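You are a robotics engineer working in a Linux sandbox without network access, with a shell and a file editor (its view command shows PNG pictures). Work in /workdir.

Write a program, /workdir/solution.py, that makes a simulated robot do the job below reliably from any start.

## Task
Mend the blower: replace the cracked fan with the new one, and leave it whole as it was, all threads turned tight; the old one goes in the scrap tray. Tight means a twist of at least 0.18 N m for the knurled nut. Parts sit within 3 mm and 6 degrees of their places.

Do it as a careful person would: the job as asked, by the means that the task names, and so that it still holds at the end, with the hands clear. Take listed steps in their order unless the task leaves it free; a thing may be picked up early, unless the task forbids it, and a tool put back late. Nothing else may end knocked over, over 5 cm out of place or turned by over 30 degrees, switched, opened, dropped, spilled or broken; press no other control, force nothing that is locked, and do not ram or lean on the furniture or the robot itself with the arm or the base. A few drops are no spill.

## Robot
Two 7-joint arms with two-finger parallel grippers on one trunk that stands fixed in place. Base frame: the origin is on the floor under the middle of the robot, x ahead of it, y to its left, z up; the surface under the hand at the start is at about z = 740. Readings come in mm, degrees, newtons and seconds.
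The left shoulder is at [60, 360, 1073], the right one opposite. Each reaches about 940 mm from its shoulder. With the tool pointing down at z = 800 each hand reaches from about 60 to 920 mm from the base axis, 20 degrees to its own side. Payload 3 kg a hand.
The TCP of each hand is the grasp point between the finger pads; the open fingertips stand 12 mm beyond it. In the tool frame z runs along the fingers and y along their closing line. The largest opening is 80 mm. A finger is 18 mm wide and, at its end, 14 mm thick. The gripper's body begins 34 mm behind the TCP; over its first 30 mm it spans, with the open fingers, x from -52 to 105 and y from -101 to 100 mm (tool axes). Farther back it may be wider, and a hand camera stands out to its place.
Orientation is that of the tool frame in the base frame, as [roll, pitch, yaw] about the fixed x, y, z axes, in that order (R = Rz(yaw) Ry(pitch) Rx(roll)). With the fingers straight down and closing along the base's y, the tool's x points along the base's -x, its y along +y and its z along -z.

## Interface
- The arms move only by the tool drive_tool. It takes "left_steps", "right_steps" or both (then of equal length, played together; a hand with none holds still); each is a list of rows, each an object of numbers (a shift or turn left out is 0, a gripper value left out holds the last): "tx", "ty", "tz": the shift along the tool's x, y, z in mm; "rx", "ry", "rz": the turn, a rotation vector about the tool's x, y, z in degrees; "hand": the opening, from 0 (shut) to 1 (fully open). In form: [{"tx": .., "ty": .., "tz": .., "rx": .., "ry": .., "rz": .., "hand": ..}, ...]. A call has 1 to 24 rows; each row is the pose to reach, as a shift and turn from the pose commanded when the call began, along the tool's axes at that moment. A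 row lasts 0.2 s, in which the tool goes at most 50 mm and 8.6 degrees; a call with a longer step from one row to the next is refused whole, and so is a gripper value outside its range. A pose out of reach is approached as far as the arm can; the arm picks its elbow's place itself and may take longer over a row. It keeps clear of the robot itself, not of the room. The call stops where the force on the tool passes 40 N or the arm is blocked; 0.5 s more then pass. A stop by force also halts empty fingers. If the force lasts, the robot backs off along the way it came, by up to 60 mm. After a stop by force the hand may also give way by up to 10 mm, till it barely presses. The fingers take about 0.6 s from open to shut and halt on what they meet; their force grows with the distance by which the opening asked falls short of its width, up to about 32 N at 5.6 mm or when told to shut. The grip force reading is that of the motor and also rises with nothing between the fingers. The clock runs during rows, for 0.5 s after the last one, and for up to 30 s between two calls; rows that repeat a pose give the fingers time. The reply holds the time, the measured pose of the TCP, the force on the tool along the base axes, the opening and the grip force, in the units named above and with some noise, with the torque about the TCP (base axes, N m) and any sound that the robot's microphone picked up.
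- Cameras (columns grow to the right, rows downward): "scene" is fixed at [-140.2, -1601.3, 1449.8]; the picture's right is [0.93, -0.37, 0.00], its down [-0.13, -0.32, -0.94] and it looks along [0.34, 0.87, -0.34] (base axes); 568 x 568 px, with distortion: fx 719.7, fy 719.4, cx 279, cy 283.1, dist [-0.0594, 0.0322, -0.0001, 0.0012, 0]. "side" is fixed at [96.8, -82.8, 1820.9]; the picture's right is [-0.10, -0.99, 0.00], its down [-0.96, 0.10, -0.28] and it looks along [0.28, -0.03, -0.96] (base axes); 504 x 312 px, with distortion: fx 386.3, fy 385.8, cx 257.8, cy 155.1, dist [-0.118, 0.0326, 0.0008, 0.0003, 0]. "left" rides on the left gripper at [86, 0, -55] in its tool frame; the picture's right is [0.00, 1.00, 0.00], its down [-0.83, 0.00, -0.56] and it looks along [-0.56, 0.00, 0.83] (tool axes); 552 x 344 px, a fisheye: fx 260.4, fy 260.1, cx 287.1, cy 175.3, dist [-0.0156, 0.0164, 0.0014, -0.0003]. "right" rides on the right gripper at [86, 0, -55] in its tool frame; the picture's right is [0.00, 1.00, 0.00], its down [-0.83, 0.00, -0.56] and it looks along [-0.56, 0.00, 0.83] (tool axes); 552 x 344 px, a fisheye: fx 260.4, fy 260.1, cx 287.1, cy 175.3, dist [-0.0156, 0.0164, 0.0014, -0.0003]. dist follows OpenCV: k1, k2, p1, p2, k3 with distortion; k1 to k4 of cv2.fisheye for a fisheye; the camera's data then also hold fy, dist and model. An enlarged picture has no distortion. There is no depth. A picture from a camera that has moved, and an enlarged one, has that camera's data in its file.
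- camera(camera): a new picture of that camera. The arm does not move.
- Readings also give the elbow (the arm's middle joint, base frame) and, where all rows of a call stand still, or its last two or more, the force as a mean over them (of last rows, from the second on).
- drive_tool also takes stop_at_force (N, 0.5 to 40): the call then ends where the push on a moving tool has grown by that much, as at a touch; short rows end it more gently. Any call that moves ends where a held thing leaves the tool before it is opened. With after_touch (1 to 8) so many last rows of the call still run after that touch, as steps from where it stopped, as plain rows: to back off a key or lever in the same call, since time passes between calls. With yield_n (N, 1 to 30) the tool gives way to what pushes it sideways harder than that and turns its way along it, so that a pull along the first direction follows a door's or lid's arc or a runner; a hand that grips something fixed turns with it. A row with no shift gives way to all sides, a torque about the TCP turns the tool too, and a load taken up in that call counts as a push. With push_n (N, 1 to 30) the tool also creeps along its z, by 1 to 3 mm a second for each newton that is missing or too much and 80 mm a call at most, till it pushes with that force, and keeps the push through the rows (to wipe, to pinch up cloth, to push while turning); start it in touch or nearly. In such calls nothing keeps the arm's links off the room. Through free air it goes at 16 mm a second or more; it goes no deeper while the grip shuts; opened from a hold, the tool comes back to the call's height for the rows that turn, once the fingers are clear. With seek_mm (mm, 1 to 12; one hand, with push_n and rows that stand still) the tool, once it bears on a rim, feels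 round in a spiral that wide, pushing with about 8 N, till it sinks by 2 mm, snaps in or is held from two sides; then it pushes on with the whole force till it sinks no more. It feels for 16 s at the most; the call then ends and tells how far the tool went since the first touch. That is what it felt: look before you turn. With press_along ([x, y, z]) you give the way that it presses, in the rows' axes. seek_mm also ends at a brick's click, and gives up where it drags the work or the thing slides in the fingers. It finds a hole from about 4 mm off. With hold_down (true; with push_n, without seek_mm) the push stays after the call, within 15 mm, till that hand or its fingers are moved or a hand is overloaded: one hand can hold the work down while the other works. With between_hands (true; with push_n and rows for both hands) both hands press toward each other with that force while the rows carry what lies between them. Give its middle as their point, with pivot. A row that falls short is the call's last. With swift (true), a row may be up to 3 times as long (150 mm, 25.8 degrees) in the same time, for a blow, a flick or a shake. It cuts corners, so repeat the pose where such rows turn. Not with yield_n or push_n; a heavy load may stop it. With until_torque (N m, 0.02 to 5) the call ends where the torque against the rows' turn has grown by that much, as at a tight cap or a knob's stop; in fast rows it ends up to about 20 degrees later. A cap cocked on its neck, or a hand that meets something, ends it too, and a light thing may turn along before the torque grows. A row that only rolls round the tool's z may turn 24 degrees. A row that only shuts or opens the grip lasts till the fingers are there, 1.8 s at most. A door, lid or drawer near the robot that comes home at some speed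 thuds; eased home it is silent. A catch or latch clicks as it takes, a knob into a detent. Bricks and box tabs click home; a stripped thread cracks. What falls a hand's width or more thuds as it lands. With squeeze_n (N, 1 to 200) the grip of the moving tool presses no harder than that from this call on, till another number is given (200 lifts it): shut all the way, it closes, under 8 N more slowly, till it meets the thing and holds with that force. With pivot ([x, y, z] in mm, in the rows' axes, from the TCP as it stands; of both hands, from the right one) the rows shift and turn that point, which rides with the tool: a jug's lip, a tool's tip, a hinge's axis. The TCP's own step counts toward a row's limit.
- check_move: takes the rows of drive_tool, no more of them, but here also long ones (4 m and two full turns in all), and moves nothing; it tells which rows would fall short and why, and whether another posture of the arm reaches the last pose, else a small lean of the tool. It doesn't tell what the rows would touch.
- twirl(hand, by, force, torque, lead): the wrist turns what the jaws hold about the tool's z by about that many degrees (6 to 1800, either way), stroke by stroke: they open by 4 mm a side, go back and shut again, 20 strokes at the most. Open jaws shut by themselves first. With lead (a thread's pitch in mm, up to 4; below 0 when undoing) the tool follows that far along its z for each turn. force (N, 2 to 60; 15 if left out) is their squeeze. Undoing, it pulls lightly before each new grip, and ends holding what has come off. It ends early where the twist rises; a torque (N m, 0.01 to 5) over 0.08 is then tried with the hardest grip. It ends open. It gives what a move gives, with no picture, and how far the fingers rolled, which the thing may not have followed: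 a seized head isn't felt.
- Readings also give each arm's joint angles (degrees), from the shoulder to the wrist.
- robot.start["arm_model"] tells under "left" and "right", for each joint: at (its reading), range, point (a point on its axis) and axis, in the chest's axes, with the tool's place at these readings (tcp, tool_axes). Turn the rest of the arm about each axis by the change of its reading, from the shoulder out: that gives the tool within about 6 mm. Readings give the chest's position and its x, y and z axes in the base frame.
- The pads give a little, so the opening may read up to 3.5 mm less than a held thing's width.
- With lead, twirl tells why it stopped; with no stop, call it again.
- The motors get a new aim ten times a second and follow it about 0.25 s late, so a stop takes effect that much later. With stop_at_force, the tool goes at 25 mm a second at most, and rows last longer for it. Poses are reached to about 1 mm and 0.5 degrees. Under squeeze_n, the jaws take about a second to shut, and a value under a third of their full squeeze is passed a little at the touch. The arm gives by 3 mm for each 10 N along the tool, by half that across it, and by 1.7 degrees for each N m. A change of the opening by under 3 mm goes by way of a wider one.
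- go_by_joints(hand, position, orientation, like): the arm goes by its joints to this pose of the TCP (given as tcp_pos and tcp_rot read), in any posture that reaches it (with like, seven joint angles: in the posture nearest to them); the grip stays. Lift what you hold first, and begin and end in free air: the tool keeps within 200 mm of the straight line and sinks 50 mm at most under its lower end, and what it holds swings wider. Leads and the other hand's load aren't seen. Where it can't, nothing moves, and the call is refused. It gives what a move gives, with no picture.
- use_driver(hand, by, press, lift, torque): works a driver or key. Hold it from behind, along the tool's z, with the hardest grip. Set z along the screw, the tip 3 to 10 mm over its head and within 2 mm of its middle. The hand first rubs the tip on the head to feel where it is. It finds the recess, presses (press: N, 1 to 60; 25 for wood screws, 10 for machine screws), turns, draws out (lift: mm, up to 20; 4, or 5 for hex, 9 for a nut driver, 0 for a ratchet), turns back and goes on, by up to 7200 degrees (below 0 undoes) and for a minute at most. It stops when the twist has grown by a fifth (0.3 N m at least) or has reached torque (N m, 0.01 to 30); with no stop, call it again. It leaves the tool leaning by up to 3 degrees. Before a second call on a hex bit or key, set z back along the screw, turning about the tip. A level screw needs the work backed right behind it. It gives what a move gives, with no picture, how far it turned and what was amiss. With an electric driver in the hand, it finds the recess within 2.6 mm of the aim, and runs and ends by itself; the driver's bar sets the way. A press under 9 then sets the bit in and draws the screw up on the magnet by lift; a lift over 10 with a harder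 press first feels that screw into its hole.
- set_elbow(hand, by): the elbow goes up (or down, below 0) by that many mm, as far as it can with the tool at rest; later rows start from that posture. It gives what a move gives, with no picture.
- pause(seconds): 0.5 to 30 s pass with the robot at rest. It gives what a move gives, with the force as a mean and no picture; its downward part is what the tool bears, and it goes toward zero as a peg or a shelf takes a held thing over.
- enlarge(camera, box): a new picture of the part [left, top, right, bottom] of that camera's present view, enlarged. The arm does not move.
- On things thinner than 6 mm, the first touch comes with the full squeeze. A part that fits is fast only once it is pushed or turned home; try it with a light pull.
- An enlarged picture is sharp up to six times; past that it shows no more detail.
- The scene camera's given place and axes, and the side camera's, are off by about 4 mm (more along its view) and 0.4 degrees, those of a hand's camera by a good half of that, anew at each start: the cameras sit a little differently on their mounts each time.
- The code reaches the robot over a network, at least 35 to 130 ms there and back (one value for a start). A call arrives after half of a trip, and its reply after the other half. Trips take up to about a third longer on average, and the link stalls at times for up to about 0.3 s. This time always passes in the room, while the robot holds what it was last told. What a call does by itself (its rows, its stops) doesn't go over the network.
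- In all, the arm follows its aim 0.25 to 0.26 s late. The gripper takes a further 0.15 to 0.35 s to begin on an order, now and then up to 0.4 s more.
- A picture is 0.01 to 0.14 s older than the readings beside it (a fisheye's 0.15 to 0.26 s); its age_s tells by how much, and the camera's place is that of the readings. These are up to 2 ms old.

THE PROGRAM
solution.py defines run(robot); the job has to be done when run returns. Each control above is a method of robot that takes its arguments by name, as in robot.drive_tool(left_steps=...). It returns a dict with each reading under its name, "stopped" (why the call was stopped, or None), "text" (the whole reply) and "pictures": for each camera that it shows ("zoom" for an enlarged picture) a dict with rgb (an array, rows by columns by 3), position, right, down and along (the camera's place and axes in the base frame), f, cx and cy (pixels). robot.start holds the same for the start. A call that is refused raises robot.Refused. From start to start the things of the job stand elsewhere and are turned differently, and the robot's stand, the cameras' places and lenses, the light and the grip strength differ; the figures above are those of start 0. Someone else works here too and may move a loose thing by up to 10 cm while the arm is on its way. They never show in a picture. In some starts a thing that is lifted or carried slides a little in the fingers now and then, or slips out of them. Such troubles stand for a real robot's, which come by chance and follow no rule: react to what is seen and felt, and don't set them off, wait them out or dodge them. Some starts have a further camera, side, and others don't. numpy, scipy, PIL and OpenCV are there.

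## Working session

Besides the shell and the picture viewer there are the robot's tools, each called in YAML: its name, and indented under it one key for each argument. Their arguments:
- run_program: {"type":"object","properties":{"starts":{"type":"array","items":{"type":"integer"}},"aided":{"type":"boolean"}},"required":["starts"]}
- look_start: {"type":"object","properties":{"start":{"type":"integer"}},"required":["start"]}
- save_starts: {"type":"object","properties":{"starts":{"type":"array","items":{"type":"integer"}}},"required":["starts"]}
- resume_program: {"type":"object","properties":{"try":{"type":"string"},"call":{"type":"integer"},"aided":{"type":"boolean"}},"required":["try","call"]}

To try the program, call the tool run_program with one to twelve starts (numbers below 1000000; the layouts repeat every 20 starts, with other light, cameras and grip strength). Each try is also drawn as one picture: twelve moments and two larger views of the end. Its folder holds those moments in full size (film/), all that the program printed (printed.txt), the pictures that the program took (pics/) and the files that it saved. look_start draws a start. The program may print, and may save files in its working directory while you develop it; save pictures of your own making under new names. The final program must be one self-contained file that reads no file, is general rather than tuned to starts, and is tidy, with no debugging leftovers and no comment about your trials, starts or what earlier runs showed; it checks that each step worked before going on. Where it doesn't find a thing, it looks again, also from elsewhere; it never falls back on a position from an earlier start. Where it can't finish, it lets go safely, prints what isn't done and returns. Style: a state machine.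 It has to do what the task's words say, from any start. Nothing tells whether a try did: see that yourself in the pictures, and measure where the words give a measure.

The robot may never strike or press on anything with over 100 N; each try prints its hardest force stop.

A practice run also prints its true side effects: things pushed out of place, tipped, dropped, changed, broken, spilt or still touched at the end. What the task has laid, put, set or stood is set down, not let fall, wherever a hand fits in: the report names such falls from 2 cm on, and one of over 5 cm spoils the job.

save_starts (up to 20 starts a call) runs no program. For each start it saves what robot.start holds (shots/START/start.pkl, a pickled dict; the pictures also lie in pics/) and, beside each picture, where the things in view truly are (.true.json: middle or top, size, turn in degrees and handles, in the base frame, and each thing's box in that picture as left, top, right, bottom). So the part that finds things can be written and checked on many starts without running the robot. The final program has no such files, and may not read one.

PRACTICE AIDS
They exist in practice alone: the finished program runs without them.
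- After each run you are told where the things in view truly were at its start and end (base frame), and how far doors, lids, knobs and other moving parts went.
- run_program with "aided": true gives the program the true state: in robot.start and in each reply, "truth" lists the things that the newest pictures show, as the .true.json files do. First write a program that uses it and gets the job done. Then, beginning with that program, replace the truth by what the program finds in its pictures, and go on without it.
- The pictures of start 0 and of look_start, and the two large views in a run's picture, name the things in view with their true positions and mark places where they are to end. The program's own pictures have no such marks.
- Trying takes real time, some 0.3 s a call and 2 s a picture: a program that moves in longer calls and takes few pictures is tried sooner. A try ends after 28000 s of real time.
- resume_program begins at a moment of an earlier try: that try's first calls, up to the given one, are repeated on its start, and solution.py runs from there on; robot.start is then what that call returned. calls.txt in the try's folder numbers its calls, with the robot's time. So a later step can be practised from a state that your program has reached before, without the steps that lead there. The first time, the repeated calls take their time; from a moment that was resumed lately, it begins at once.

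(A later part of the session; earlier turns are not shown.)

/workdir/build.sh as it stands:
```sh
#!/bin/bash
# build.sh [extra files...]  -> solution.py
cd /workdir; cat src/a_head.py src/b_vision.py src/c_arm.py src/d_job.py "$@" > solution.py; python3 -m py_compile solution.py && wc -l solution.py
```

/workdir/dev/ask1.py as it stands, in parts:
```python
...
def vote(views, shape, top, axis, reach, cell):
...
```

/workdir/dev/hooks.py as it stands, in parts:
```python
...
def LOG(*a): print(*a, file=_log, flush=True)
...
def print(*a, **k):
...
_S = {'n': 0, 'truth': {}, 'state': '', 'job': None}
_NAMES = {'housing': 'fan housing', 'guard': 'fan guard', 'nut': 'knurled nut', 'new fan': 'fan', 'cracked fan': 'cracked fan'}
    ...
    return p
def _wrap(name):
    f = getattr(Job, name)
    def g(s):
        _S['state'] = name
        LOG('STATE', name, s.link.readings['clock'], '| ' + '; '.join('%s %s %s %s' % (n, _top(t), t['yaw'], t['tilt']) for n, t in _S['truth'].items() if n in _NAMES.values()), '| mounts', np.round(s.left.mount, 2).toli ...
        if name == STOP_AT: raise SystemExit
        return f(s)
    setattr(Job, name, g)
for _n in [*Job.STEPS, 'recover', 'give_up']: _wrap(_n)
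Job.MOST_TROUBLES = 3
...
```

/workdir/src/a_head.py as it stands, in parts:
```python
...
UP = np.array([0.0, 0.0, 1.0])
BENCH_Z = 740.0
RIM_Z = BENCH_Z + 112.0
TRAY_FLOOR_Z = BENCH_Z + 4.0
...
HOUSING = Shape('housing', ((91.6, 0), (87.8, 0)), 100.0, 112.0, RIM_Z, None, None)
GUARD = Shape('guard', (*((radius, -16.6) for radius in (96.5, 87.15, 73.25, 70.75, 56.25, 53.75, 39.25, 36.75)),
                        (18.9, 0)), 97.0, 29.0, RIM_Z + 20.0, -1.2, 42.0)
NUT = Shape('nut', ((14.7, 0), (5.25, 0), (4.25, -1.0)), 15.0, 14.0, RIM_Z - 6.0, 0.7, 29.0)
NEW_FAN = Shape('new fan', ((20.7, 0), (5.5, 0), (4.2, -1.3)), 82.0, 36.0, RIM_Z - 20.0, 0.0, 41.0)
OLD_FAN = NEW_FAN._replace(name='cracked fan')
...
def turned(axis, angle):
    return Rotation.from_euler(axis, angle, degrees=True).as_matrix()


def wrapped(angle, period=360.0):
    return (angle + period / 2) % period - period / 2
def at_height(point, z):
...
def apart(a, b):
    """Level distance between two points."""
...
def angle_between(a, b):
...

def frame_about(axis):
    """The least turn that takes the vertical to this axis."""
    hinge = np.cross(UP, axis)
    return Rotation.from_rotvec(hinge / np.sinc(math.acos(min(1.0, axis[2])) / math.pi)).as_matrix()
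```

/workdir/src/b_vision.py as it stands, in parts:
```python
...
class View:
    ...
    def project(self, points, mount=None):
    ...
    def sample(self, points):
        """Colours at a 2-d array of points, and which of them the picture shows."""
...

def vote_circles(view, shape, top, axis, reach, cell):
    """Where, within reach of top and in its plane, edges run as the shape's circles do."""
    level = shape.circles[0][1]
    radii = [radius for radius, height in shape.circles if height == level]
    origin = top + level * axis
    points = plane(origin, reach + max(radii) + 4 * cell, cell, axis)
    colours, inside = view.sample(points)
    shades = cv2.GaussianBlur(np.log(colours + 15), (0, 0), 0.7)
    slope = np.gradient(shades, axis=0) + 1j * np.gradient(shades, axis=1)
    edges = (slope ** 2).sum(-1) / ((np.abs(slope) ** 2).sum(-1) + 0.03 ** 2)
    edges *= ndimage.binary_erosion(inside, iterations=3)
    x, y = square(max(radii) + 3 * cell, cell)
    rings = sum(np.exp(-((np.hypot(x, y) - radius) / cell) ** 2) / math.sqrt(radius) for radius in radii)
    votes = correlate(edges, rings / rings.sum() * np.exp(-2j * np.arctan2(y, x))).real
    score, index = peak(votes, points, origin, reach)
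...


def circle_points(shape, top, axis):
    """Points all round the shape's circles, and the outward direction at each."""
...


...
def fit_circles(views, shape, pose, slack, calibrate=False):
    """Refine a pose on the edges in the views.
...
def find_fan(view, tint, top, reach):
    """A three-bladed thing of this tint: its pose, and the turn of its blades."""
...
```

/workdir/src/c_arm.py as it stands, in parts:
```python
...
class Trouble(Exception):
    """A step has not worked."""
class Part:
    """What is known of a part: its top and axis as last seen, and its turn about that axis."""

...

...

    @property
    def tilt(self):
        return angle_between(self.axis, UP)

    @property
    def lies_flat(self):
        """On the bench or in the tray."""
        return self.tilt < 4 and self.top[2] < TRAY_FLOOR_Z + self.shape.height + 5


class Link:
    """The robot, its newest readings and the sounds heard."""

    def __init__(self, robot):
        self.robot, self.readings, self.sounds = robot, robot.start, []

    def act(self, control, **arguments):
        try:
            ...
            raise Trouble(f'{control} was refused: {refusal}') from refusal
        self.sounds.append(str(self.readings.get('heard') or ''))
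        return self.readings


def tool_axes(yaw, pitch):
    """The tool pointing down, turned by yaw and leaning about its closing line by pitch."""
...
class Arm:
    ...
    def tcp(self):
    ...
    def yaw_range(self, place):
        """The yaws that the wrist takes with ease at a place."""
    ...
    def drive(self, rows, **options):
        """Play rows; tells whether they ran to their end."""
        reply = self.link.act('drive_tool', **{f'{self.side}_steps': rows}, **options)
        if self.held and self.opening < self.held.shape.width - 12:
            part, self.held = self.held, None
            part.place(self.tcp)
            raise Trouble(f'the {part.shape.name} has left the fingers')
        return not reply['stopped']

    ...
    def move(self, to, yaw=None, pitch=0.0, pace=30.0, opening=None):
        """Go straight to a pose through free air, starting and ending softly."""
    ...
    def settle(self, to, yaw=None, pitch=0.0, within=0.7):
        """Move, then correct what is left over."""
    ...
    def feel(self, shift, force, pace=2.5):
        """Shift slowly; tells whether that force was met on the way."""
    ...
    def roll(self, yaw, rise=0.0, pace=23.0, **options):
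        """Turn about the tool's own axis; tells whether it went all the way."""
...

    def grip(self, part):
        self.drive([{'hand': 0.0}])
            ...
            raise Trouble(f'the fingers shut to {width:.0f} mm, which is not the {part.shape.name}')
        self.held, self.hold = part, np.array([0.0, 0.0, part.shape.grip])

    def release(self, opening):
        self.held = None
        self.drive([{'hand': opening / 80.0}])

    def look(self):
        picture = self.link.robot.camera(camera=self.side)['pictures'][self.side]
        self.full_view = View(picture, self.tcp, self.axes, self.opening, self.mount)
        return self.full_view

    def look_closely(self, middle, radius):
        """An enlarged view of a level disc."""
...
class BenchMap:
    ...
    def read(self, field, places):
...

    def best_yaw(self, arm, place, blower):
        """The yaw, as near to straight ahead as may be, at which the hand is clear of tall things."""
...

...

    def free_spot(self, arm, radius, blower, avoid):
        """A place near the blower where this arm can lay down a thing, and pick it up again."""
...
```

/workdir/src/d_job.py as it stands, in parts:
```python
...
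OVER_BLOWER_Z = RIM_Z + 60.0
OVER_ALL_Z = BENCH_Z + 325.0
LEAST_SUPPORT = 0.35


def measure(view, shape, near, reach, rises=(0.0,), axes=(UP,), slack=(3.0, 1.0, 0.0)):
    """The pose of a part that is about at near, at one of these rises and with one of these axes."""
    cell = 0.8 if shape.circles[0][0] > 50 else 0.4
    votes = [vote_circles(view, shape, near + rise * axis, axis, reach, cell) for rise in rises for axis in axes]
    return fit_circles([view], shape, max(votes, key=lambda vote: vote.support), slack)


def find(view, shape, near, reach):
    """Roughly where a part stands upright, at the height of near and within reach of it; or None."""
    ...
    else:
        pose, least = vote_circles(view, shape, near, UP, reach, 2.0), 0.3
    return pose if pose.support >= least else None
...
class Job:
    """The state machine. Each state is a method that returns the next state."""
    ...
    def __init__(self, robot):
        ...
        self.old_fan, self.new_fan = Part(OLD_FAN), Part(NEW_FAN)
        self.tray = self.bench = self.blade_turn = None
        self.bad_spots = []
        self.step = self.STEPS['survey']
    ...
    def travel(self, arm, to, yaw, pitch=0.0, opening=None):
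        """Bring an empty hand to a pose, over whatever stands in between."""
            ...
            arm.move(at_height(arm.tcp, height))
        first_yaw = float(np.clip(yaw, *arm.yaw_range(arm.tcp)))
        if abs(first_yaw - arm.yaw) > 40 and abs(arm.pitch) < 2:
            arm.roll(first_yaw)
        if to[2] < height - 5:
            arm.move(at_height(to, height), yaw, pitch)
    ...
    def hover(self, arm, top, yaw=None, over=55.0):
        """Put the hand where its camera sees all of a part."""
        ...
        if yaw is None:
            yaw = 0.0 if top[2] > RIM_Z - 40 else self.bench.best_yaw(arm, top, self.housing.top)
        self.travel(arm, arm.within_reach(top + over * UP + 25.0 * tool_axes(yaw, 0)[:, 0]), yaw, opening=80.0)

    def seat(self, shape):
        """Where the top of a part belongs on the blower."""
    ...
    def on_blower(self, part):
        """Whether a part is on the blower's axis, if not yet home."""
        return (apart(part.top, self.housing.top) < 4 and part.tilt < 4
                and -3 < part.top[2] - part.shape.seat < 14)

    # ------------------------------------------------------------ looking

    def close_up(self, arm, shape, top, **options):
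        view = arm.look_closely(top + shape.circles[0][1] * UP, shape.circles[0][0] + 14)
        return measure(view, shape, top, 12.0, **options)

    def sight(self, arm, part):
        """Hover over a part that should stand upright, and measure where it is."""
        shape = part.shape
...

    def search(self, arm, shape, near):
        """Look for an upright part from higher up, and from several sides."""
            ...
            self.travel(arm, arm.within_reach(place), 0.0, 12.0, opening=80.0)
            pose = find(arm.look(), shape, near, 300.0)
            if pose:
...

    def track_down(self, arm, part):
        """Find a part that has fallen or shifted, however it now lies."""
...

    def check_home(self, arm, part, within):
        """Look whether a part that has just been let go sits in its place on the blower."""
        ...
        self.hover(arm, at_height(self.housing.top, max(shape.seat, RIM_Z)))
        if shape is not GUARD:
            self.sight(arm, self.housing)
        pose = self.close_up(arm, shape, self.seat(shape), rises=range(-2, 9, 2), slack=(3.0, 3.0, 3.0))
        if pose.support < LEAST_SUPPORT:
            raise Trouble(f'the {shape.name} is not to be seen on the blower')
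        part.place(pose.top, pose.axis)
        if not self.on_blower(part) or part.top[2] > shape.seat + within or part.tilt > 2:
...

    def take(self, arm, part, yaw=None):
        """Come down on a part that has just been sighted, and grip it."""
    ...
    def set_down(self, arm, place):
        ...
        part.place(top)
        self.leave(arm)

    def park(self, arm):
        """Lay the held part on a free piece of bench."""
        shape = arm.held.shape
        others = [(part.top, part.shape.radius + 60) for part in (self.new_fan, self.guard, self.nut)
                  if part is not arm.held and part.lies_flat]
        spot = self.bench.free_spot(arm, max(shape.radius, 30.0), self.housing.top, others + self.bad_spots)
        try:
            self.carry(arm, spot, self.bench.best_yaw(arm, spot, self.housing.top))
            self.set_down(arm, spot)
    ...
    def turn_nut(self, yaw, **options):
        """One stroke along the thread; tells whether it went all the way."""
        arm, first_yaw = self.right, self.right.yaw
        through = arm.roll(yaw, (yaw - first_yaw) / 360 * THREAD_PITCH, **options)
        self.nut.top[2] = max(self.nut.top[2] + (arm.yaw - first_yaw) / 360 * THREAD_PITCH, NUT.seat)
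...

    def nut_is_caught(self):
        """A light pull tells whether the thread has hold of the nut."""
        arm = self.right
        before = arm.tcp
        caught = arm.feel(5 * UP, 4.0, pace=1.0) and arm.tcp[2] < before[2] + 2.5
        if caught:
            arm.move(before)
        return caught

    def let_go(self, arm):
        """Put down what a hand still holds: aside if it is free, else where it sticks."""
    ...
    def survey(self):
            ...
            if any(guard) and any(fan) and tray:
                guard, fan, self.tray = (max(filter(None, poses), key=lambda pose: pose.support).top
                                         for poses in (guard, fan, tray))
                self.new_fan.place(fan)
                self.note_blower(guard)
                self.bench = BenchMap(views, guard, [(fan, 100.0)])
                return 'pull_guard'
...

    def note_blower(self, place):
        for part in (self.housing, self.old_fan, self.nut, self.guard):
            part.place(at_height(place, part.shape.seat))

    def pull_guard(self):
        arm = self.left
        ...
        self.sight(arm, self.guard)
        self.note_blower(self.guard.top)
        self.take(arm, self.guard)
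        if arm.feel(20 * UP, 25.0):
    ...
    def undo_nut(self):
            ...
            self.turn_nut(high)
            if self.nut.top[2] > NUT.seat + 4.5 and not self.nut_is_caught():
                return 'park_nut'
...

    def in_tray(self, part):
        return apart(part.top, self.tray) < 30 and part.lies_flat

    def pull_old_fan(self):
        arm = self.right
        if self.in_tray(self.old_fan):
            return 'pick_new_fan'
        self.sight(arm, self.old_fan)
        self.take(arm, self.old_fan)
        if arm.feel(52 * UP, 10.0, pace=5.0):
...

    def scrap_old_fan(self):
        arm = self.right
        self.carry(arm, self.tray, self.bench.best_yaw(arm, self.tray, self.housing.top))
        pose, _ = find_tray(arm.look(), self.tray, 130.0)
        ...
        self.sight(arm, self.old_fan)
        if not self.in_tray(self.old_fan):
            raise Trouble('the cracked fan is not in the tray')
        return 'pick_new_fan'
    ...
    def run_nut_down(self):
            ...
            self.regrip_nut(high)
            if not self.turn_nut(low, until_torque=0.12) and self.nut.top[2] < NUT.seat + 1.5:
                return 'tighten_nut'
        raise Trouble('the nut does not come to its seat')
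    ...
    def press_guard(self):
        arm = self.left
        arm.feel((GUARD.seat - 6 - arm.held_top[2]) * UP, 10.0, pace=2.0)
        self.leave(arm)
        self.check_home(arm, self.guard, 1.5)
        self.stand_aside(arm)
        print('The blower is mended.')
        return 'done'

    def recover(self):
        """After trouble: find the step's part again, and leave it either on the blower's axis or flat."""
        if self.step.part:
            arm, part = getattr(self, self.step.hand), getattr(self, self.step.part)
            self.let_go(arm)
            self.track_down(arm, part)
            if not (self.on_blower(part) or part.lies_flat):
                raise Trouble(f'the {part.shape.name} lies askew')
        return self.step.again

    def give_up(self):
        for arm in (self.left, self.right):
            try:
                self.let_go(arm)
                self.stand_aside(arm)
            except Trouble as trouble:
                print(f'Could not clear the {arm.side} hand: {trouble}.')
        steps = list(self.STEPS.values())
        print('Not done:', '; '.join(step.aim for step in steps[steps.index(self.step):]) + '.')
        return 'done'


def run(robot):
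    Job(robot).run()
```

```bash
cat /tmp/ask2.txt
```

```text
41 g tilt 7 d 43: vote 0.68 off 1.2 | fit 0.52 off 1.1 tilt 7 az 82 top [452. 109. 876.] [np.float64(0.48), np.float64(0.62), np.float64(0.6)] 148s
42 g tilt 39 d 66: vote 0.53 off 1.0 | fit 0.31 off 1.5 tilt 38 az 100 top [407. 174. 822.] [np.float64(0.25), np.float64(0.67), np.float64(0.31)] 153s
43 g tilt 60 d 13: vote 0.49 off 2.2 | fit 0.29 off 2.2 tilt 58 az 66 top [685.  67. 837.] [np.float64(0.3), np.float64(0.32), np.float64(0.34)] 116s
44 g tilt 31 d 10: vote 0.63 off 1.8 | fit 0.60 off 1.3 tilt 31 az 113 top [455. 264. 834.] [np.float64(0.71), np.float64(0.79), np.float64(0.65)] 117s
45 n tilt 0 d 92: vote 0.47 off 1.2 | fit 0.34 off 1.0 tilt 4 az 49 top [ 471. -179.  760.] [np.float64(0.27), np.float64(0.63), np.float64(0.5)] 63s
45 o tilt 44 d 44: vote 0.53 off 1.0 | fit 0.41 off 0.9 tilt 45 az 8 top [494. -74. 822.] [np.float64(0.22), np.float64(0.42), np.float64(0.74)] 75s
45 f tilt 0 d 41: vote 0.84 off 2.2 | fit 0.16 off 0.9 tilt 2 az -149 top [427. 172. 790.] [np.float64(0.1), np.float64(0.12), np.float64(0.15)] 71s
46 n tilt 16 d 18: vote 0.76 off 1.4 | fit 0.63 off 0.9 tilt 17 az -126 top [ 455. -198.  822.] [np.float64(0.73), np.float64(0.59), np.float64(0.72)] 63s
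46 o tilt 12 d 53: vote 0.81 off 0.9 | fit 0.73 off 1.2 tilt 12 az 8 top [ 448. -153.  879.] [np.float64(0.62), np.float64(0.83), np.float64(0.95)] 75s
46 f tilt 66 d 24: vote 0.56 off 1.5 | fit 0.19 off 2.3 tilt 67 az 79 top [435.   1. 809.] [np.float64(0.13), np.float64(0.28), np.float64(0.12)] 72s
47 n tilt 0 d 39: vote 0.87 off 0.8 | fit 0.49 off 0.8 tilt 0 az -27 top [ 471. -270.  866.] [np.float64(0.53), np.float64(0.64), np.float64(0.41)] 63s
47 o tilt 37 d 28: vote 0.69 off 1.7 | fit 0.34 off 1.5 tilt 35 az 90 top [ 531. -210.  844.] [np.float64(0.4), np.float64(0.17), np.float64(0.54)] 72s
47 f tilt 3 d 50: vote 0.68 off 2.6 | fit 0.25 off 2.2 tilt 4 az 106 top [459. -33. 775.] [np.float64(0.26), np.float64(0.24), np.float64(0.22)] 75s
48 n tilt 0 d 98: vote 0.95 off 1.0 | fit 0.43 off 0.6 tilt 2 az -178 top [ 516. -139.  754.] [np.float64(0.59), np.float64(0.58), np.float64(0.47)] 60s
48 o tilt 37 d 40: vote 0.54 off 175.1 | fit 0.20 off 176.1 tilt 42 az 140 top [ 516. -139.  753.] [np.float64(0.25), np.float64(0.26), np.float64(0.15)] 72s
48 f tilt 180 d 165: vote 0.56 off 244.1 | fit 0.40 off 244.0 tilt 33 az 73 top [551.   9. 843.] [np.float64(0.49), np.float64(0.49), np.float64(0.68)] 72s
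49 n tilt -1 d 1236: vote 0.27 off 1200.4 | fit 0.24 off 1201.5 tilt 3 az -146 top [347. -62. 877.] [np.float64(0.21), np.float64(0.13), np.float64(0.45)] 62s
49 o tilt 7 d 61: vote 0.80 off 0.7 | fit 0.37 off 0.5 tilt 8 az 86 top [ 385. -117.  888.] [np.float64(0.38), np.float64(0.38), np.float64(0.5)] 73s
49 f tilt 0 d 54: vote 0.83 off 1.4 | fit 0.52 off 1.7 tilt 1 az 151 top [287. 138. 775.] [np.float64(0.6), np.float64(0.54), np.float64(0.55)] 73s
51 n tilt -1 d 851: vote 0.23 off 907.6 | fit 0.26 off 907.7 tilt 4 az -170 top [398. -87. 878.] [np.float64(0.21), np.float64(0.35), np.float64(0.24)] 63s
51 o tilt 16 d 102: vote 0.80 off 0.7 | fit 0.59 off 1.5 tilt 14 az -87 top [ 447. -267.  795.] [np.float64(0.58), np.float64(0.88), np.float64(0.62)] 71s
```

```bash
cd /workdir && tail -4 /tmp/ask2.txt; cat > dev/drift.py <<'EOF'
import sys,re,glob,numpy as np
for f in sorted(sum([glob.glob('/workdir/runs/%s/log.txt'%a) for a in sys.argv[1:]],[])):
    prev=None; out=[]; nut=[]
    for l in open(f):
        m=re.match(r'STATE (\w+) .*fan housing \[\s*([-\d.]+)\s+([-\d.]+)\s+[-\d.]+\] ([-\d.]+)',l)
        if not m: continue
        cur=np.array([float(m[i]) for i in (2,3,4)])
        if prev is not None:
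            d=cur-prev[1]
            if np.hypot(*d[:2])>1.9 or abs(d[2])>1.5: out.append('%s %d,%d,%d°'%(prev[0],*d))
        n=re.search(r'knurled nut \[.*?\] ([-\d.]+)',l)
        if m[1] in('tighten_nut','pick_guard') and n: nut.append(float(n[1])-cur[2])
        prev=(m[1],cur)
    print(f.split('/')[-2],'; '.join(out),'| nut turned in tighten',(nut[0]-nut[1]+180)%360-180 if len(nut)>1 else None)
EOF
python3 dev/drift.py '014*' '015*'
```

```text
51 o tilt 16 d 102: vote 0.80 off 0.7 | fit 0.59 off 1.5 tilt 14 az -87 top [ 447. -267.  795.] [np.float64(0.58), np.float64(0.88), np.float64(0.62)] 71s
51 f tilt 36 d 36: vote 0.65 off 1.0 | fit 0.40 off 1.0 tilt 36 az -69 top [422. -27. 844.] [np.float64(0.5), np.float64(0.26), np.float64(0.58)] 72s
52 n tilt 90 d 121: vote 0.24 off 161.2 | fit 0.30 off 161.1 tilt 12 az 17 top [473. -45. 885.] [np.float64(0.35), np.float64(0.4), np.float64(0.34)] 59s
52 o tilt 0 d 74: vote 0.84 off 1.7 | fit 0.36 off 1.5 tilt 1 az 82 top [ 438. -302.  780.] [np.float64(0.61), np.float64(0.79), np.float64(0.56)] 72s
014_start41 undo_nut -1,1,2° | nut turned in tighten 3.0
014_start42 start_nut -2,-2,0°; run_nut_down 2,2,0° | nut turned in tighten 0.0
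014_start43 run_nut_down 1,-2,-2° | nut turned in tighten 6.0
014_start44 undo_nut -2,1,1°; run_nut_down -1,0,-2° | nut turned in tighten 0.0
014_start45  | nut turned in tighten None
014_start46 run_nut_down 0,-2,-1° | nut turned in tighten 16.0
014_start47 run_nut_down -1,-2,0° | nut turned in tighten 1.0
014_start48 run_nut_down -2,0,-1° | nut turned in tighten 9.0
014_start49 undo_nut -1,-1,2°; run_nut_down -2,0,-2° | nut turned in tighten 4.0
014_start50  | nut turned in tighten None
014_start51 run_nut_down 1,-1,4° | nut turned in tighten 1.0
014_start52 run_nut_down 2,-1,-1° | nut turned in tighten 7.0
015_start53 undo_nut -2,-1,2°; seat_new_fan 0,3,0°; run_nut_down -1,-1,-3° | nut turned in tighten 3.0
015_start54  | nut turned in tighten 2.0
015_start55 undo_nut 0,-1,2°; start_nut -2,1,1°; run_nut_down 3,-3,0° | nut turned in tighten 0.0
015_start56 undo_nut 0,0,2°; start_nut 0,2,0°; run_nut_down 0,-2,-1° | nut turned in tighten 4.0
015_start57  | nut turned in tighten 3.0
015_start58 start_nut 2,1,0°; run_nut_down -2,-1,-3° | nut turned in tighten 1.0
015_start59 undo_nut -1,-1,2°; seat_new_fan 0,2,0°; run_nut_down 1,-2,-3° | nut turned in tighten -1.0
015_start60 undo_nut 0,1,2°; seat_new_fan -2,1,1°; start_nut 1,2,0°; run_nut_down 2,-3,1° | nut turned in tighten 0.0
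015_start65  | nut turned in tighten 0.0
015_start69 undo_nut -1,1,2°; run_nut_down -1,0,2° | nut turned in tighten 0.0
015_start70  | nut turned in tighten 0.0
015_start71  | nut turned in tighten 2.0
```

```bash
cd /workdir && cp -r src /tmp/src_v1 && python3 - <<'EOF'
def sub(s, a, b, n=1):
    assert s.count(a) == n, (a, s.count(a))
    return s.replace(a, b)
p='src/a_head.py'; s=open(p).read()
s=sub(s,'''def frame_about(axis):''','''def likeliest(poses):
    return max(poses, key=lambda pose: pose.support)


def frame_about(axis):''')
s=sub(s,'''.as_matrix()


# ------''' if False else '''    return Rotation.from_rotvec(hinge / np.sinc(math.acos(min(1.0, axis[2])) / math.pi)).as_matrix()
''','''    return Rotation.from_rotvec(hinge / np.sinc(math.acos(min(1.0, axis[2])) / math.pi)).as_matrix()


def axes_about(axis, step, rings):
    """Directions a step apart, on so many rings about an axis."""
    axes = []
    for tilt in range(0, step * rings + 1, step):
        count = max(1, round(360 * math.sin(math.radians(tilt)) / step))
        axes += [frame_about(axis) @ turned('yz', (tilt, 360 * k / count)) @ UP for k in range(count)]
    return axes
''')
open(p,'w').write(s)

p='src/b_vision.py'; s=open(p).read()
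s=sub(s,'''def vote_circles(view, shape, top, axis, reach, cell):''','''def edge_field(view, points):
    """The edges on a square of points, each as its direction doubled."""
    colours, inside = view.sample(points)
    shades = cv2.GaussianBlur(np.log(colours + 15), (0, 0), 0.7)
    slope = np.gradient(shades, axis=0) + 1j * np.gradient(shades, axis=1)
    edges = (slope ** 2).sum(-1) / ((np.abs(slope) ** 2).sum(-1) + 0.03 ** 2)
    return edges * ndimage.binary_erosion(inside, iterations=3)


def vote_circles(views, shape, top, axis, reach, cell):''')
s=sub(s,'''    colours, inside = view.sample(points)
    shades = cv2.GaussianBlur(np.log(colours + 15), (0, 0), 0.7)
    slope = np.gradient(shades, axis=0) + 1j * np.gradient(shades, axis=1)
    edges = (slope ** 2).sum(-1) / ((np.abs(slope) ** 2).sum(-1) + 0.03 ** 2)
    edges *= ndimage.binary_erosion(inside, iterations=3)
''','''    edges = sum(edge_field(view, points) for view in views) / len(views)
''')
s=sub(s,'''def circle_points(shape, top, axis):''','''def find_askew(views, shape, middle, reach, others):
    """A part that may lie at any height and tilt; others are the tops of parts not to be taken for it.

    Each view makes its own guesses, and all views together choose among them.
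    """
    cell = 3.6 if shape.circles[0][0] > 50 else 1.8

    def votes(voters, top, axes, rises, within, grain):
        return [vote_circles(voters, shape, top + rise * axis, axis, within, grain) for rise in rises for axis in axes]

    def refined(voters, pose, rises, within, tilt_step=6, rings=1):
        return likeliest(votes(voters, pose.top, axes_about(pose.axis, tilt_step, rings), rises, within, cell / 2))

    def first(count, poses):
        return sorted(poses, key=lambda pose: -pose.support)[:count]

    def possible(view, pose):
        pixel = view.project(pose.top)
        return (BENCH_Z + 5 < pose.top[2] < RIM_Z + 60
                and all(np.linalg.norm(view.project(other) - pixel) > 12 for other in others))

    guesses = []
    for view in views:
        rough = votes([view], middle, axes_about(UP, 15, 4), range(-100, 101, 20), reach, cell)
        rough = first(25, [pose for pose in rough if possible(view, pose)])
        guesses += first(5, [refined([view], pose, (-7, 0, 7), 12.0) for pose in rough])
    poses = [refined(views, pose, range(-16, 17, 4), 20.0) for pose in guesses]
    return refined(views, likeliest(poses), (-2, 0, 2), 4.0, 3, 2) if poses else None


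def circle_points(shape, top, axis):''')
open(p,'w').write(s)

p='src/c_arm.py'; s=open(p).read()
s=sub(s,'''    @property
    def lies_flat(self):''','''    @property
    def depth(self):
        """How far it reaches under its top, at the most."""
        return self.shape.height + self.shape.radius * math.sin(math.radians(self.tilt))

    @property
    def lies_flat(self):''')
s=sub(s,'''    """The robot, its newest readings and the sounds heard."""

    def __init__(self, robot):
        self.robot, self.readings, self.sounds = robot, robot.start, []
''','''    """The robot and its newest readings."""

    def __init__(self, robot):
        self.robot, self.readings = robot, robot.start
''')
s=sub(s,'''        self.sounds.append(str(self.readings.get('heard') or ''))
''','')
s=sub(s,'''        reply = self.link.act('drive_tool', **{f'{self.side}_steps': rows}, **options)
        if self.held and self.opening < self.held.shape.width - 12:
            part, self.held = self.held, None
            part.place(self.tcp)
            raise Trouble(f'the {part.shape.name} has left the fingers')
''','''        start = self.tcp
        reply = self.link.act('drive_tool', **{f'{self.side}_steps': rows}, **options)
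        if self.held and self.opening < self.held.shape.width - 12:
            part = self.forget_hold()
            part.place(self.tcp + (start - self.tcp) * 80 / max(apart(start, self.tcp), 160))
            raise Trouble(f'the {part.shape.name} has left the fingers')
''')
s=sub(s,'''    def grip(self, part):''','''    def swing(self, yaw, pace):
        """Make the most of a long turn on the spot, where the wrist alone can."""
        yaw = float(np.clip(yaw, *self.yaw_range(self.tcp)))
        if abs(yaw - self.yaw) > 40 and abs(self.pitch) < 2:
            self.roll(yaw, pace=pace)

    def grip(self, part):''')
s=sub(s,'''        self.held, self.hold = part, np.array([0.0, 0.0, part.shape.grip])

    def release(self, opening):
        self.held = None
''','''        self.held, self.hold = part, np.array([0.0, 0.0, part.shape.grip])
        part.turn -= self.yaw

    def forget_hold(self):
        part, self.held = self.held, None
        part.turn += self.yaw
        return part

    def release(self, opening):
        if self.held:
            self.forget_hold()
''')
s=sub(s,'''    """What is known of a part: its top and axis as last seen, and its turn about that axis."""''',
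'''    """What is known of a part: its top and axis as last seen, and its turn (while held, against the hand)."""''')
s=sub(s,s[s.index('    def best_yaw('):s.index('    def free_spot(')],'''    def best_stance(self, arm, place, blower, axis=UP):
        """The yaw and pitch at which a hand at this place is clear of things, and lies best along an axis."""
        corners = np.array([(x, y, -34.0) for x in np.linspace(-55, 130, 9) for y in np.linspace(-101, 101, 9)])

        def merit(stance):
            axes = tool_axes(*stance)
            body = place + corners @ axes.T
            beside, over = np.linalg.norm((body - blower)[:, :2], axis=1) - HOUSING.radius, body[:, 2] - RIM_Z
            clear = min(self.read(self.headroom, body).min(), np.maximum(beside, 8 * over).min(),
                        8 * (body[:, 2].min() - TRAY_FLOOR_Z - NEW_FAN.height))
            return 10 * min(clear, 25.0) - np.abs(axis @ axes) @ (500, 200, 0)[::1] - 0.2 * abs(stance[0])

        low, high = arm.yaw_range(place)
        pitches = range(-15, 46, 5) if angle_between(axis, UP) > 8 else (0,)
        return max(((yaw, pitch) for yaw in range(-270, 271, 15) if low <= yaw <= high for pitch in pitches), key=merit)

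'''.replace('(500, 200, 0)[::1]','(250, 500, 0)'))
open(p,'w').write(s)

p='src/d_job.py'; s=open(p).read()
s=sub(s,'''OVER_ALL_Z = BENCH_Z + 325.0
''','''LOOKOUT_Z = BENCH_Z + 245.0
OVER_ALL_Z = BENCH_Z + 325.0
''')
s=sub(s,'''def measure(view, shape, near, reach, rises=(0.0,), axes=(UP,), slack=(3.0, 1.0, 0.0)):
    """The pose of a part that is about at near, at one of these rises and with one of these axes."""
    cell = 0.8 if shape.circles[0][0] > 50 else 0.4
    votes = [vote_circles(view, shape, near + rise * axis, axis, reach, cell) for rise in rises for axis in axes]
    return fit_circles([view], shape, max(votes, key=lambda vote: vote.support), slack)
''','''def measure(view, shape, near, reach, rises=(0.0,), slack=(3.0, 1.0, 0.0)):
    """The pose of a part that stands about upright near a place, or by one of these rises over it."""
    cell = 0.8 if shape.circles[0][0] > 50 else 0.4
    votes = [vote_circles([view], shape, near + rise * UP, UP, reach, cell) for rise in rises]
    return fit_circles([view], shape, likeliest(votes), slack)
''')
s=sub(s,'vote_circles(view, shape, near, UP, reach, 2.0), 0.3','vote_circles([view], shape, near, UP, reach, 2.0), 0.3')
s=sub(s,'''        self.tray = self.bench = self.blade_turn = None
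''','''        self.parts = (self.guard, self.nut, self.old_fan, self.new_fan)
        self.tray = self.bench = self.blade_turn = None
''')
s=sub(s,'''        first_yaw = float(np.clip(yaw, *arm.yaw_range(arm.tcp)))
        if abs(first_yaw - arm.yaw) > 40 and abs(arm.pitch) < 2:
            arm.roll(first_yaw)
''','''        arm.swing(yaw, pace=23.0)
''')
s=sub(s,'''            yaw = 0.0 if top[2] > RIM_Z - 40 else self.bench.best_yaw(arm, top, self.housing.top)
''','''            yaw = 0.0 if top[2] > RIM_Z - 40 else self.easy_yaw(arm, top)
''')
s=sub(s,'''    def seat(self, shape):''','''    def easy_yaw(self, arm, top):
        return self.bench.best_stance(arm, top, self.housing.top)[0]

    def seat(self, shape):''')
s=sub(s,'''    def search(self, arm, shape, near):''','''    def sight_blower(self, arm):
        """Measure where the housing stands."""
        riders = self.riders()
        self.sight(arm, self.housing)
        self.note_blower(self.housing.top, riders)

    def search(self, arm, shape, near):''')
s=sub(s,'pose = find(arm.look(), shape, near, 300.0)','pose = find(arm.look(), shape, near, 450.0)')
s=sub(s,'''                and -3 < part.top[2] - part.shape.seat < 14)
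''','''                and -3 < part.top[2] - part.shape.seat < 14)

    def riders(self):
        return [part for part in self.parts if self.on_blower(part)]

    def note_blower(self, place, riders):
        """The blower stands at this place, and these parts with it."""
        for part in (self.housing, *riders):
            part.place(at_height(place, part.top[2]))
''')
s=sub(s,s[s.index('    def track_down('):s.index('    def check_home(')],'''    def look_about(self, arm, part, near):
        """Look from up to three sides for a part that lies near a place, in whatever way; its pose, or None."""
        shape, views = part.shape, []
        for yaw in (0.0, -90.0 * arm.sign, -180.0 * arm.sign):
            self.hover(arm, at_height(near, LOOKOUT_Z), yaw, over=0.0)
            view = arm.look()
            for z in [shape.seat] * (apart(near, self.housing.top) < 200) + [BENCH_Z + shape.height]:
                rough = find(view, shape, at_height(near, z), 150.0)
                pose = rough and self.close_up(arm, shape, rough.top, rises=range(-4, 15, 2), slack=(3.0, 3.0, 3.0))
                if pose and pose.support > 0.5:
                    return pose
            views.append(arm.look_closely(at_height(near, RIM_Z - 50), 150.0))
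        others = [other.top for other in self.parts if other is not part and not self.on_blower(other)]
        pose = find_askew(views, shape, at_height(near, RIM_Z - 30), 120.0, others)
        return pose if pose and pose.support > 0.42 else None

    def track_down(self, arm, part):
        """Find a part that has fallen or been moved."""
        shape = part.shape
        pose = self.look_about(arm, part, part.top)
        if not pose:
            rough = self.search(arm, shape, at_height(part.top, BENCH_Z + shape.height))
            pose = rough and self.look_about(arm, part, rough.top)
        if not pose:
            raise Trouble(f'the {shape.name} is nowhere to be seen')
        part.place(pose.top, pose.axis)

''')
s=sub(s,'''        if shape is not GUARD:
            self.sight(arm, self.housing)
''','''        if shape is not GUARD:
            self.sight_blower(arm)
''')
s=sub(s,s[s.index('    def take('):s.index('    def park(')],'''    def take(self, arm, part, yaw=None, pitch=0.0):
        """Come down on a part that has just been sighted, and grip it."""
        yaw = arm.yaw if yaw is None else yaw
        place, back = part.top + part.shape.grip * UP, -tool_axes(yaw, pitch)[:, 2]
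        self.travel(arm, place + 18 * back, yaw, pitch, opening=part.shape.width + 18)
        if not arm.feel(place - arm.tcp, 6.0, pace=4.0):
            arm.settle(place, yaw, pitch)
        elif (arm.tcp - place) @ back > 4:
            raise Trouble(f'the fingers met something over the {part.shape.name}')
        arm.grip(part)

    def leave(self, arm):
        """Let go of the held part and rise from it."""
        arm.release(arm.held.shape.width + 18)
        arm.move(arm.tcp + 30 * UP, pace=15.0)

    def carry(self, arm, to, yaw):
        """Take the held part to over a place, just clear of the blower."""
        part = arm.held
        height = RIM_Z + 10 + part.shape.radius / 10 + part.depth
        if arm.tcp[2] < height - 3:
            if apart(arm.tcp, self.housing.top) > 200:
                arm.move(at_height(arm.tcp, height), pace=20.0)
            elif arm.feel((height - arm.tcp[2]) * UP, 10.0 if self.on_blower(part) else 5.0, pace=5.0):
                raise Trouble(f'the {part.shape.name} sticks')
        arm.swing(yaw, pace=15.0)
        arm.move(at_height(to, height), yaw, pace=25.0)

    def set_down(self, arm, place):
        """Lower the held part until the bench or the tray takes it at this place."""
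        part = arm.held
        top = place + part.shape.height * UP
        arm.move(place + (part.depth + 20) * UP, pace=20.0)
        if not arm.feel((top[2] - 10 - arm.tcp[2]) * UP, 3.0, pace=2.0):
            raise Trouble(f'nothing took the weight of the {part.shape.name}')
        part.place(top)
        self.leave(arm)

''')
s=sub(s,'''        others = [(part.top, part.shape.radius + 60) for part in (self.new_fan, self.guard, self.nut)
                  if part is not arm.held and part.lies_flat]
''','''        others = [(part.top, part.shape.radius + 60) for part in self.parts if part is not arm.held and part.lies_flat]
''')
s=sub(s,'self.carry(arm, spot, self.bench.best_yaw(arm, spot, self.housing.top))','self.carry(arm, spot, self.easy_yaw(arm, spot + shape.height * UP))')
s=sub(s,'''        through = arm.roll(yaw, (yaw - first_yaw)''','''        through = arm.roll(yaw, (yaw - first_yaw)''')
s=sub(s,'''    def nut_is_caught(self):
        """A light pull tells whether the thread has hold of the nut."""
        arm = self.right
        before = arm.tcp
''','''    @staticmethod
    def is_fast(arm):
        """A light pull tells whether the blower has hold of the part in the hand."""
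        before = arm.tcp
''')
s=sub(s,'''        caught = arm.feel(5 * UP, 4.0, pace=1.0) and arm.tcp[2] < before[2] + 2.5
        if caught:
            arm.move(before)
        return caught
''','''        fast = arm.feel(5 * UP, 4.0, pace=1.0) and arm.tcp[2] < before[2] + 2.5
        if fast:
            arm.move(before)
        return fast
''')
s=sub(s,'self.nut_is_caught()','self.is_fast(arm)',2)
s=sub(s,'''                guard, fan, self.tray = (max(filter(None, poses), key=lambda pose: pose.support).top
                                         for poses in (guard, fan, tray))
                self.new_fan.place(fan)
                self.note_blower(guard)
''','''                guard, fan, self.tray = (likeliest(filter(None, poses)).top for poses in (guard, fan, tray))
                self.new_fan.place(fan)
                for part in (self.housing, self.old_fan, self.nut, self.guard):
                    part.place(at_height(guard, part.shape.seat))
''')
s=sub(s,'''    def note_blower(self, place):
        for part in (self.housing, self.old_fan, self.nut, self.guard):
            part.place(at_height(place, part.shape.seat))

''','')
s=sub(s,'''        self.note_blower(self.guard.top)
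''','''        self.note_blower(self.guard.top, (self.nut, self.old_fan))
''')
s=sub(s,'''        self.sight(arm, self.housing)
        if self.blade_turn is None:
            self.blade_turn = find_fan(arm.look(), 'tan', self.seat(OLD_FAN), 10.0)[1]
        self.nut.place(at_height(self.housing.top, self.nut.top[2]))
''','''        self.sight_blower(arm)
        if self.blade_turn is None:
            self.blade_turn = find_fan(arm.look(), 'tan', self.seat(OLD_FAN), 10.0)[1]
''')
s=sub(s,s[s.index('    def in_tray('):s.index('    def scrap_old_fan(')],'''    def pull_old_fan(self):
        self.sight(self.right, self.old_fan)
        self.take(self.right, self.old_fan)
        return 'scrap_old_fan'

''')
s=sub(s,'self.carry(arm, self.tray, self.bench.best_yaw(arm, self.tray, self.housing.top))','self.carry(arm, self.tray, self.easy_yaw(arm, self.tray + 10 * UP))')
s=sub(s,'''        if not self.in_tray(self.old_fan):
''','''        if apart(self.old_fan.top, self.tray) > 30:
''')
s=sub(s,'''        self.sight(arm, self.housing)
        self.sight(arm, self.new_fan)
''','''        self.sight_blower(arm)
        self.sight(arm, self.new_fan)
''')
s=sub(s,'''        self.sight(arm, self.housing)
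        self.sight(arm, self.nut)
''','''        self.sight_blower(arm)
        self.sight(arm, self.nut)
''')
s=sub(s,'''        self.sight(arm, self.housing)
        self.sight(arm, self.guard)
''','''        self.sight_blower(arm)
        self.sight(arm, self.guard)
''')
s=sub(s,'''            if not self.turn_nut(low, until_torque=0.12) and self.nut.top[2] < NUT.seat + 1.5:
''','''            pace = 12.0 if self.nut.top[2] < NUT.seat + 2.5 else 23.0
            if not self.turn_nut(low, pace=pace, until_torque=0.12) and self.nut.top[2] < NUT.seat + 1.5:
''')
s=sub(s,'''10.0, pace=2.0)
        self.leave(arm)
''','''10.0, pace=2.0)
        if 'snap' not in str(self.link.readings.get('heard')) and not self.is_fast(arm):
            raise Trouble('the guard has not snapped on')
        self.leave(arm)
''')
s=sub(s,s[s.index('    def recover('):s.index("        steps = list(self.STEPS")],'''    def recover(self):
        """After trouble: empty the hand and find the step's part again."""
        if not self.step.part:
            return self.step.again
        arm, part = getattr(self, self.step.hand), getattr(self, self.step.part)
        riders = self.riders()
        self.let_go(arm)
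        self.track_down(arm, part)
        if part.tilt < 2.5 and abs(part.top[2] - part.shape.seat) < 2.5:
            self.note_blower(part.top, riders)
        return self.step.again if self.on_blower(part) or part.lies_flat else 'put_straight'

    def put_straight(self):
        """Take a part that lies askew, as nearly along its axis as there is room for, and lay it flat."""
        arm, part = getattr(self, self.step.hand), getattr(self, self.step.part)
        yaw, pitch = self.bench.best_stance(arm, part.top, self.housing.top, part.axis)
        off = part.top - 50 * tool_axes(yaw, pitch)[:, 2]
        self.travel(arm, at_height(off, LOOKOUT_Z), yaw, pitch)
        arm.move(off, yaw, pitch, pace=20.0)
        self.take(arm, part, yaw, pitch)
        self.park(arm)
        return 'recover'

    def give_up(self):
        for arm in (self.left, self.right):
            for action in (self.let_go, self.lower_away, self.stand_aside):
                try:
                    action(arm)
                except Trouble as trouble:
                    print(f'Could not clear the {arm.side} hand: {trouble}.')
''')
s=sub(s,'''            self.leave(arm)

    # ------------------------------------------------------------ states''','''            self.leave(arm)

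    def lower_away(self, arm):
        """As a last resort, set what a hand still holds on whatever is under it."""
        if arm.held:
            arm.feel((BENCH_Z - arm.tcp[2]) * UP, 3.0)
            self.leave(arm)

    # ------------------------------------------------------------ states''')
open(p,'w').write(s)
p='dev/hooks.py'; s=open(p).read()
s=sub(s,"[*Job.STEPS, 'recover', 'give_up']","[*Job.STEPS, 'recover', 'put_straight', 'give_up']")
s=sub(s,"def _wrap(name):","""_fa = find_askew
def find_askew(views, shape, *a):
    import time; t0 = time.time()
    p = _fa(views, shape, *a)
    LOG('  ASKEW', [v.n for v in views], shape.name, *((p.top, 'tilt %.0f az %.0f' % (angle_between(p.axis, UP), math.degrees(math.atan2(p.axis[1], p.axis[0]))), 'sup %.2f' % p.support) if p else ('none',)), _S['truth'].get(_NAMES[shape.name]), '%.0fs' % (time.time() - t0))
    return p
def _wrap(name):""")
open(p,'w').write(s)
EOF
./build.sh dev/hooks.py; grep -n "best_yaw\|in_tray" solution.py
```

```text
1229 solution.py
```

```bash
cd /workdir && python3 - <<'EOF'
def sub(s, a, b, n=1):
    assert s.count(a) == n, (a, s.count(a))
    return s.replace(a, b)
p='src/c_arm.py'; s=open(p).read()
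s=sub(s,s[s.index("        def merit(stance):"):s.index('    def free_spot(')],'''        def clearance(stance):
            body = place + corners @ tool_axes(*stance).T
            beside, over = np.linalg.norm((body - blower)[:, :2], axis=1) - HOUSING.radius, body[:, 2] - RIM_Z
            return min(self.read(self.headroom, body).min(), np.maximum(beside, 8 * over).min(),
                       8 * (body[:, 2].min() - TRAY_FLOOR_Z - NEW_FAN.height), 25.0)

        def merit(stance):
            return 10 * clearance(stance) - np.abs(axis @ tool_axes(*stance)) @ (250, 500, 0) - 0.2 * abs(stance[0])

        low, high = arm.yaw_range(place)
        pitches = range(-15, 46, 5) if angle_between(axis, UP) > 8 else (0,)
        best = max(((yaw, pitch) for yaw in range(-270, 271, 15) if low <= yaw <= high for pitch in pitches), key=merit)
        if clearance(best) < -8:
            raise Trouble('there is no room for the hand')
        return best

''')
open(p,'w').write(s)
p='src/b_vision.py'; s=open(p).read()
s=sub(s,'- pixel) > 12 for','- pixel) > 20 for')
open(p,'w').write(s)
p='src/d_job.py'; s=open(p).read()
s=sub(s,'10.0 if self.on_blower(part) else 5.0','10.0 if part.tilt < 4 else 5.0')
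s=sub(s,'''        riders = self.riders()
        self.let_go(arm)
''','''        self.let_go(arm)
        riders = self.riders()
''')
s=sub(s,'''        self.park(arm)
        return 'recover'
''','''        self.park(arm)
        self.sight(arm, part)
        return self.step.again
''')
s=sub(s,'''        shape = part.shape
        pose = self.look_about(arm, part, part.top)
''','''        shape = part.shape
        arm.move(at_height(arm.tcp, max(arm.tcp[2], LOOKOUT_Z)))
        pose = self.look_about(arm, part, part.top)
''')
open(p,'w').write(s)
EOF
cat > dev/inject.py <<'EOF'

# ===== practice drops: open the fingers at a distance from the blower's axis =====
_BLOWERS = [(445,58),(433,16),(635,-44),(520,113),(443,-81),(441,-133),(519,-190),(544,31),(411,-46),(412,-124),(441,-37),(448,-40),(547,-16),(494,74),(458,-130),(440,54),(462,-23),(510,-59),(413,65),(418,-18)]
def _layout(robot):
    c = [t for t in robot.start['truth'] if t['name'] in ('fan housing', 'fan guard')][0]['centre']
    return int(np.argmin([apart(c, b) for b in _BLOWERS]))
_carry = Job.carry
def _c(s, arm, to, yaw):
    d = _S['drops'].pop(_S['state'], None)
    if d is None: return _carry(s, arm, to, yaw)
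    far = to if apart(to, s.housing.top) > 50 else arm.tcp
    way = (far - s.housing.top) * (1, 1, 0)
    spot = s.housing.top + way / np.linalg.norm(way) * min(d, np.linalg.norm(way))
    _carry(s, arm, spot, float(np.clip(yaw, *arm.yaw_range(spot))))
    LOG('INJECT', _S['state'], d)
    s.link.act('drive_tool', **{arm.side + '_steps': [{'hand': (arm.opening + 8) / 80}]})
    arm.drive([{'hand': 0.0}])
    LOG('INJECT failed')
Job.carry = _c
_run = run
def run(robot):
    _S['drops'] = dict(_PLANS[_layout(robot) % len(_PLANS)])
    LOG('PLAN', _S['drops'])
    _run(robot)
EOF
cat > dev/plan1.py <<'EOF'
_PLANS = [dict(park_guard=45, scrap_old_fan=8, bring_new_fan=30), dict(park_guard=85, scrap_old_fan=20, bring_nut=999),
          dict(park_guard=110, scrap_old_fan=40, bring_guard=20), dict(park_guard=150, scrap_old_fan=60, bring_new_fan=10),
          dict(park_guard=15, scrap_old_fan=80, bring_nut=0), dict(park_nut=0, scrap_old_fan=30, bring_new_fan=150, bring_guard=65),
          dict(park_nut=90, scrap_old_fan=130, bring_new_fan=175), dict(park_nut=130, scrap_old_fan=50, bring_new_fan=55, bring_guard=130),
          dict(park_nut=250, scrap_old_fan=4, bring_new_fan=80, bring_guard=175), dict(park_guard=65, scrap_old_fan=14, bring_new_fan=0),
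          dict(park_nut=60, scrap_old_fan=180, bring_new_fan=45, bring_guard=5), dict(scrap_old_fan=100, bring_new_fan=20, bring_guard=100)]
EOF
./build.sh dev/hooks.py dev/plan1.py dev/inject.py
```

```text
1265 solution.py
```

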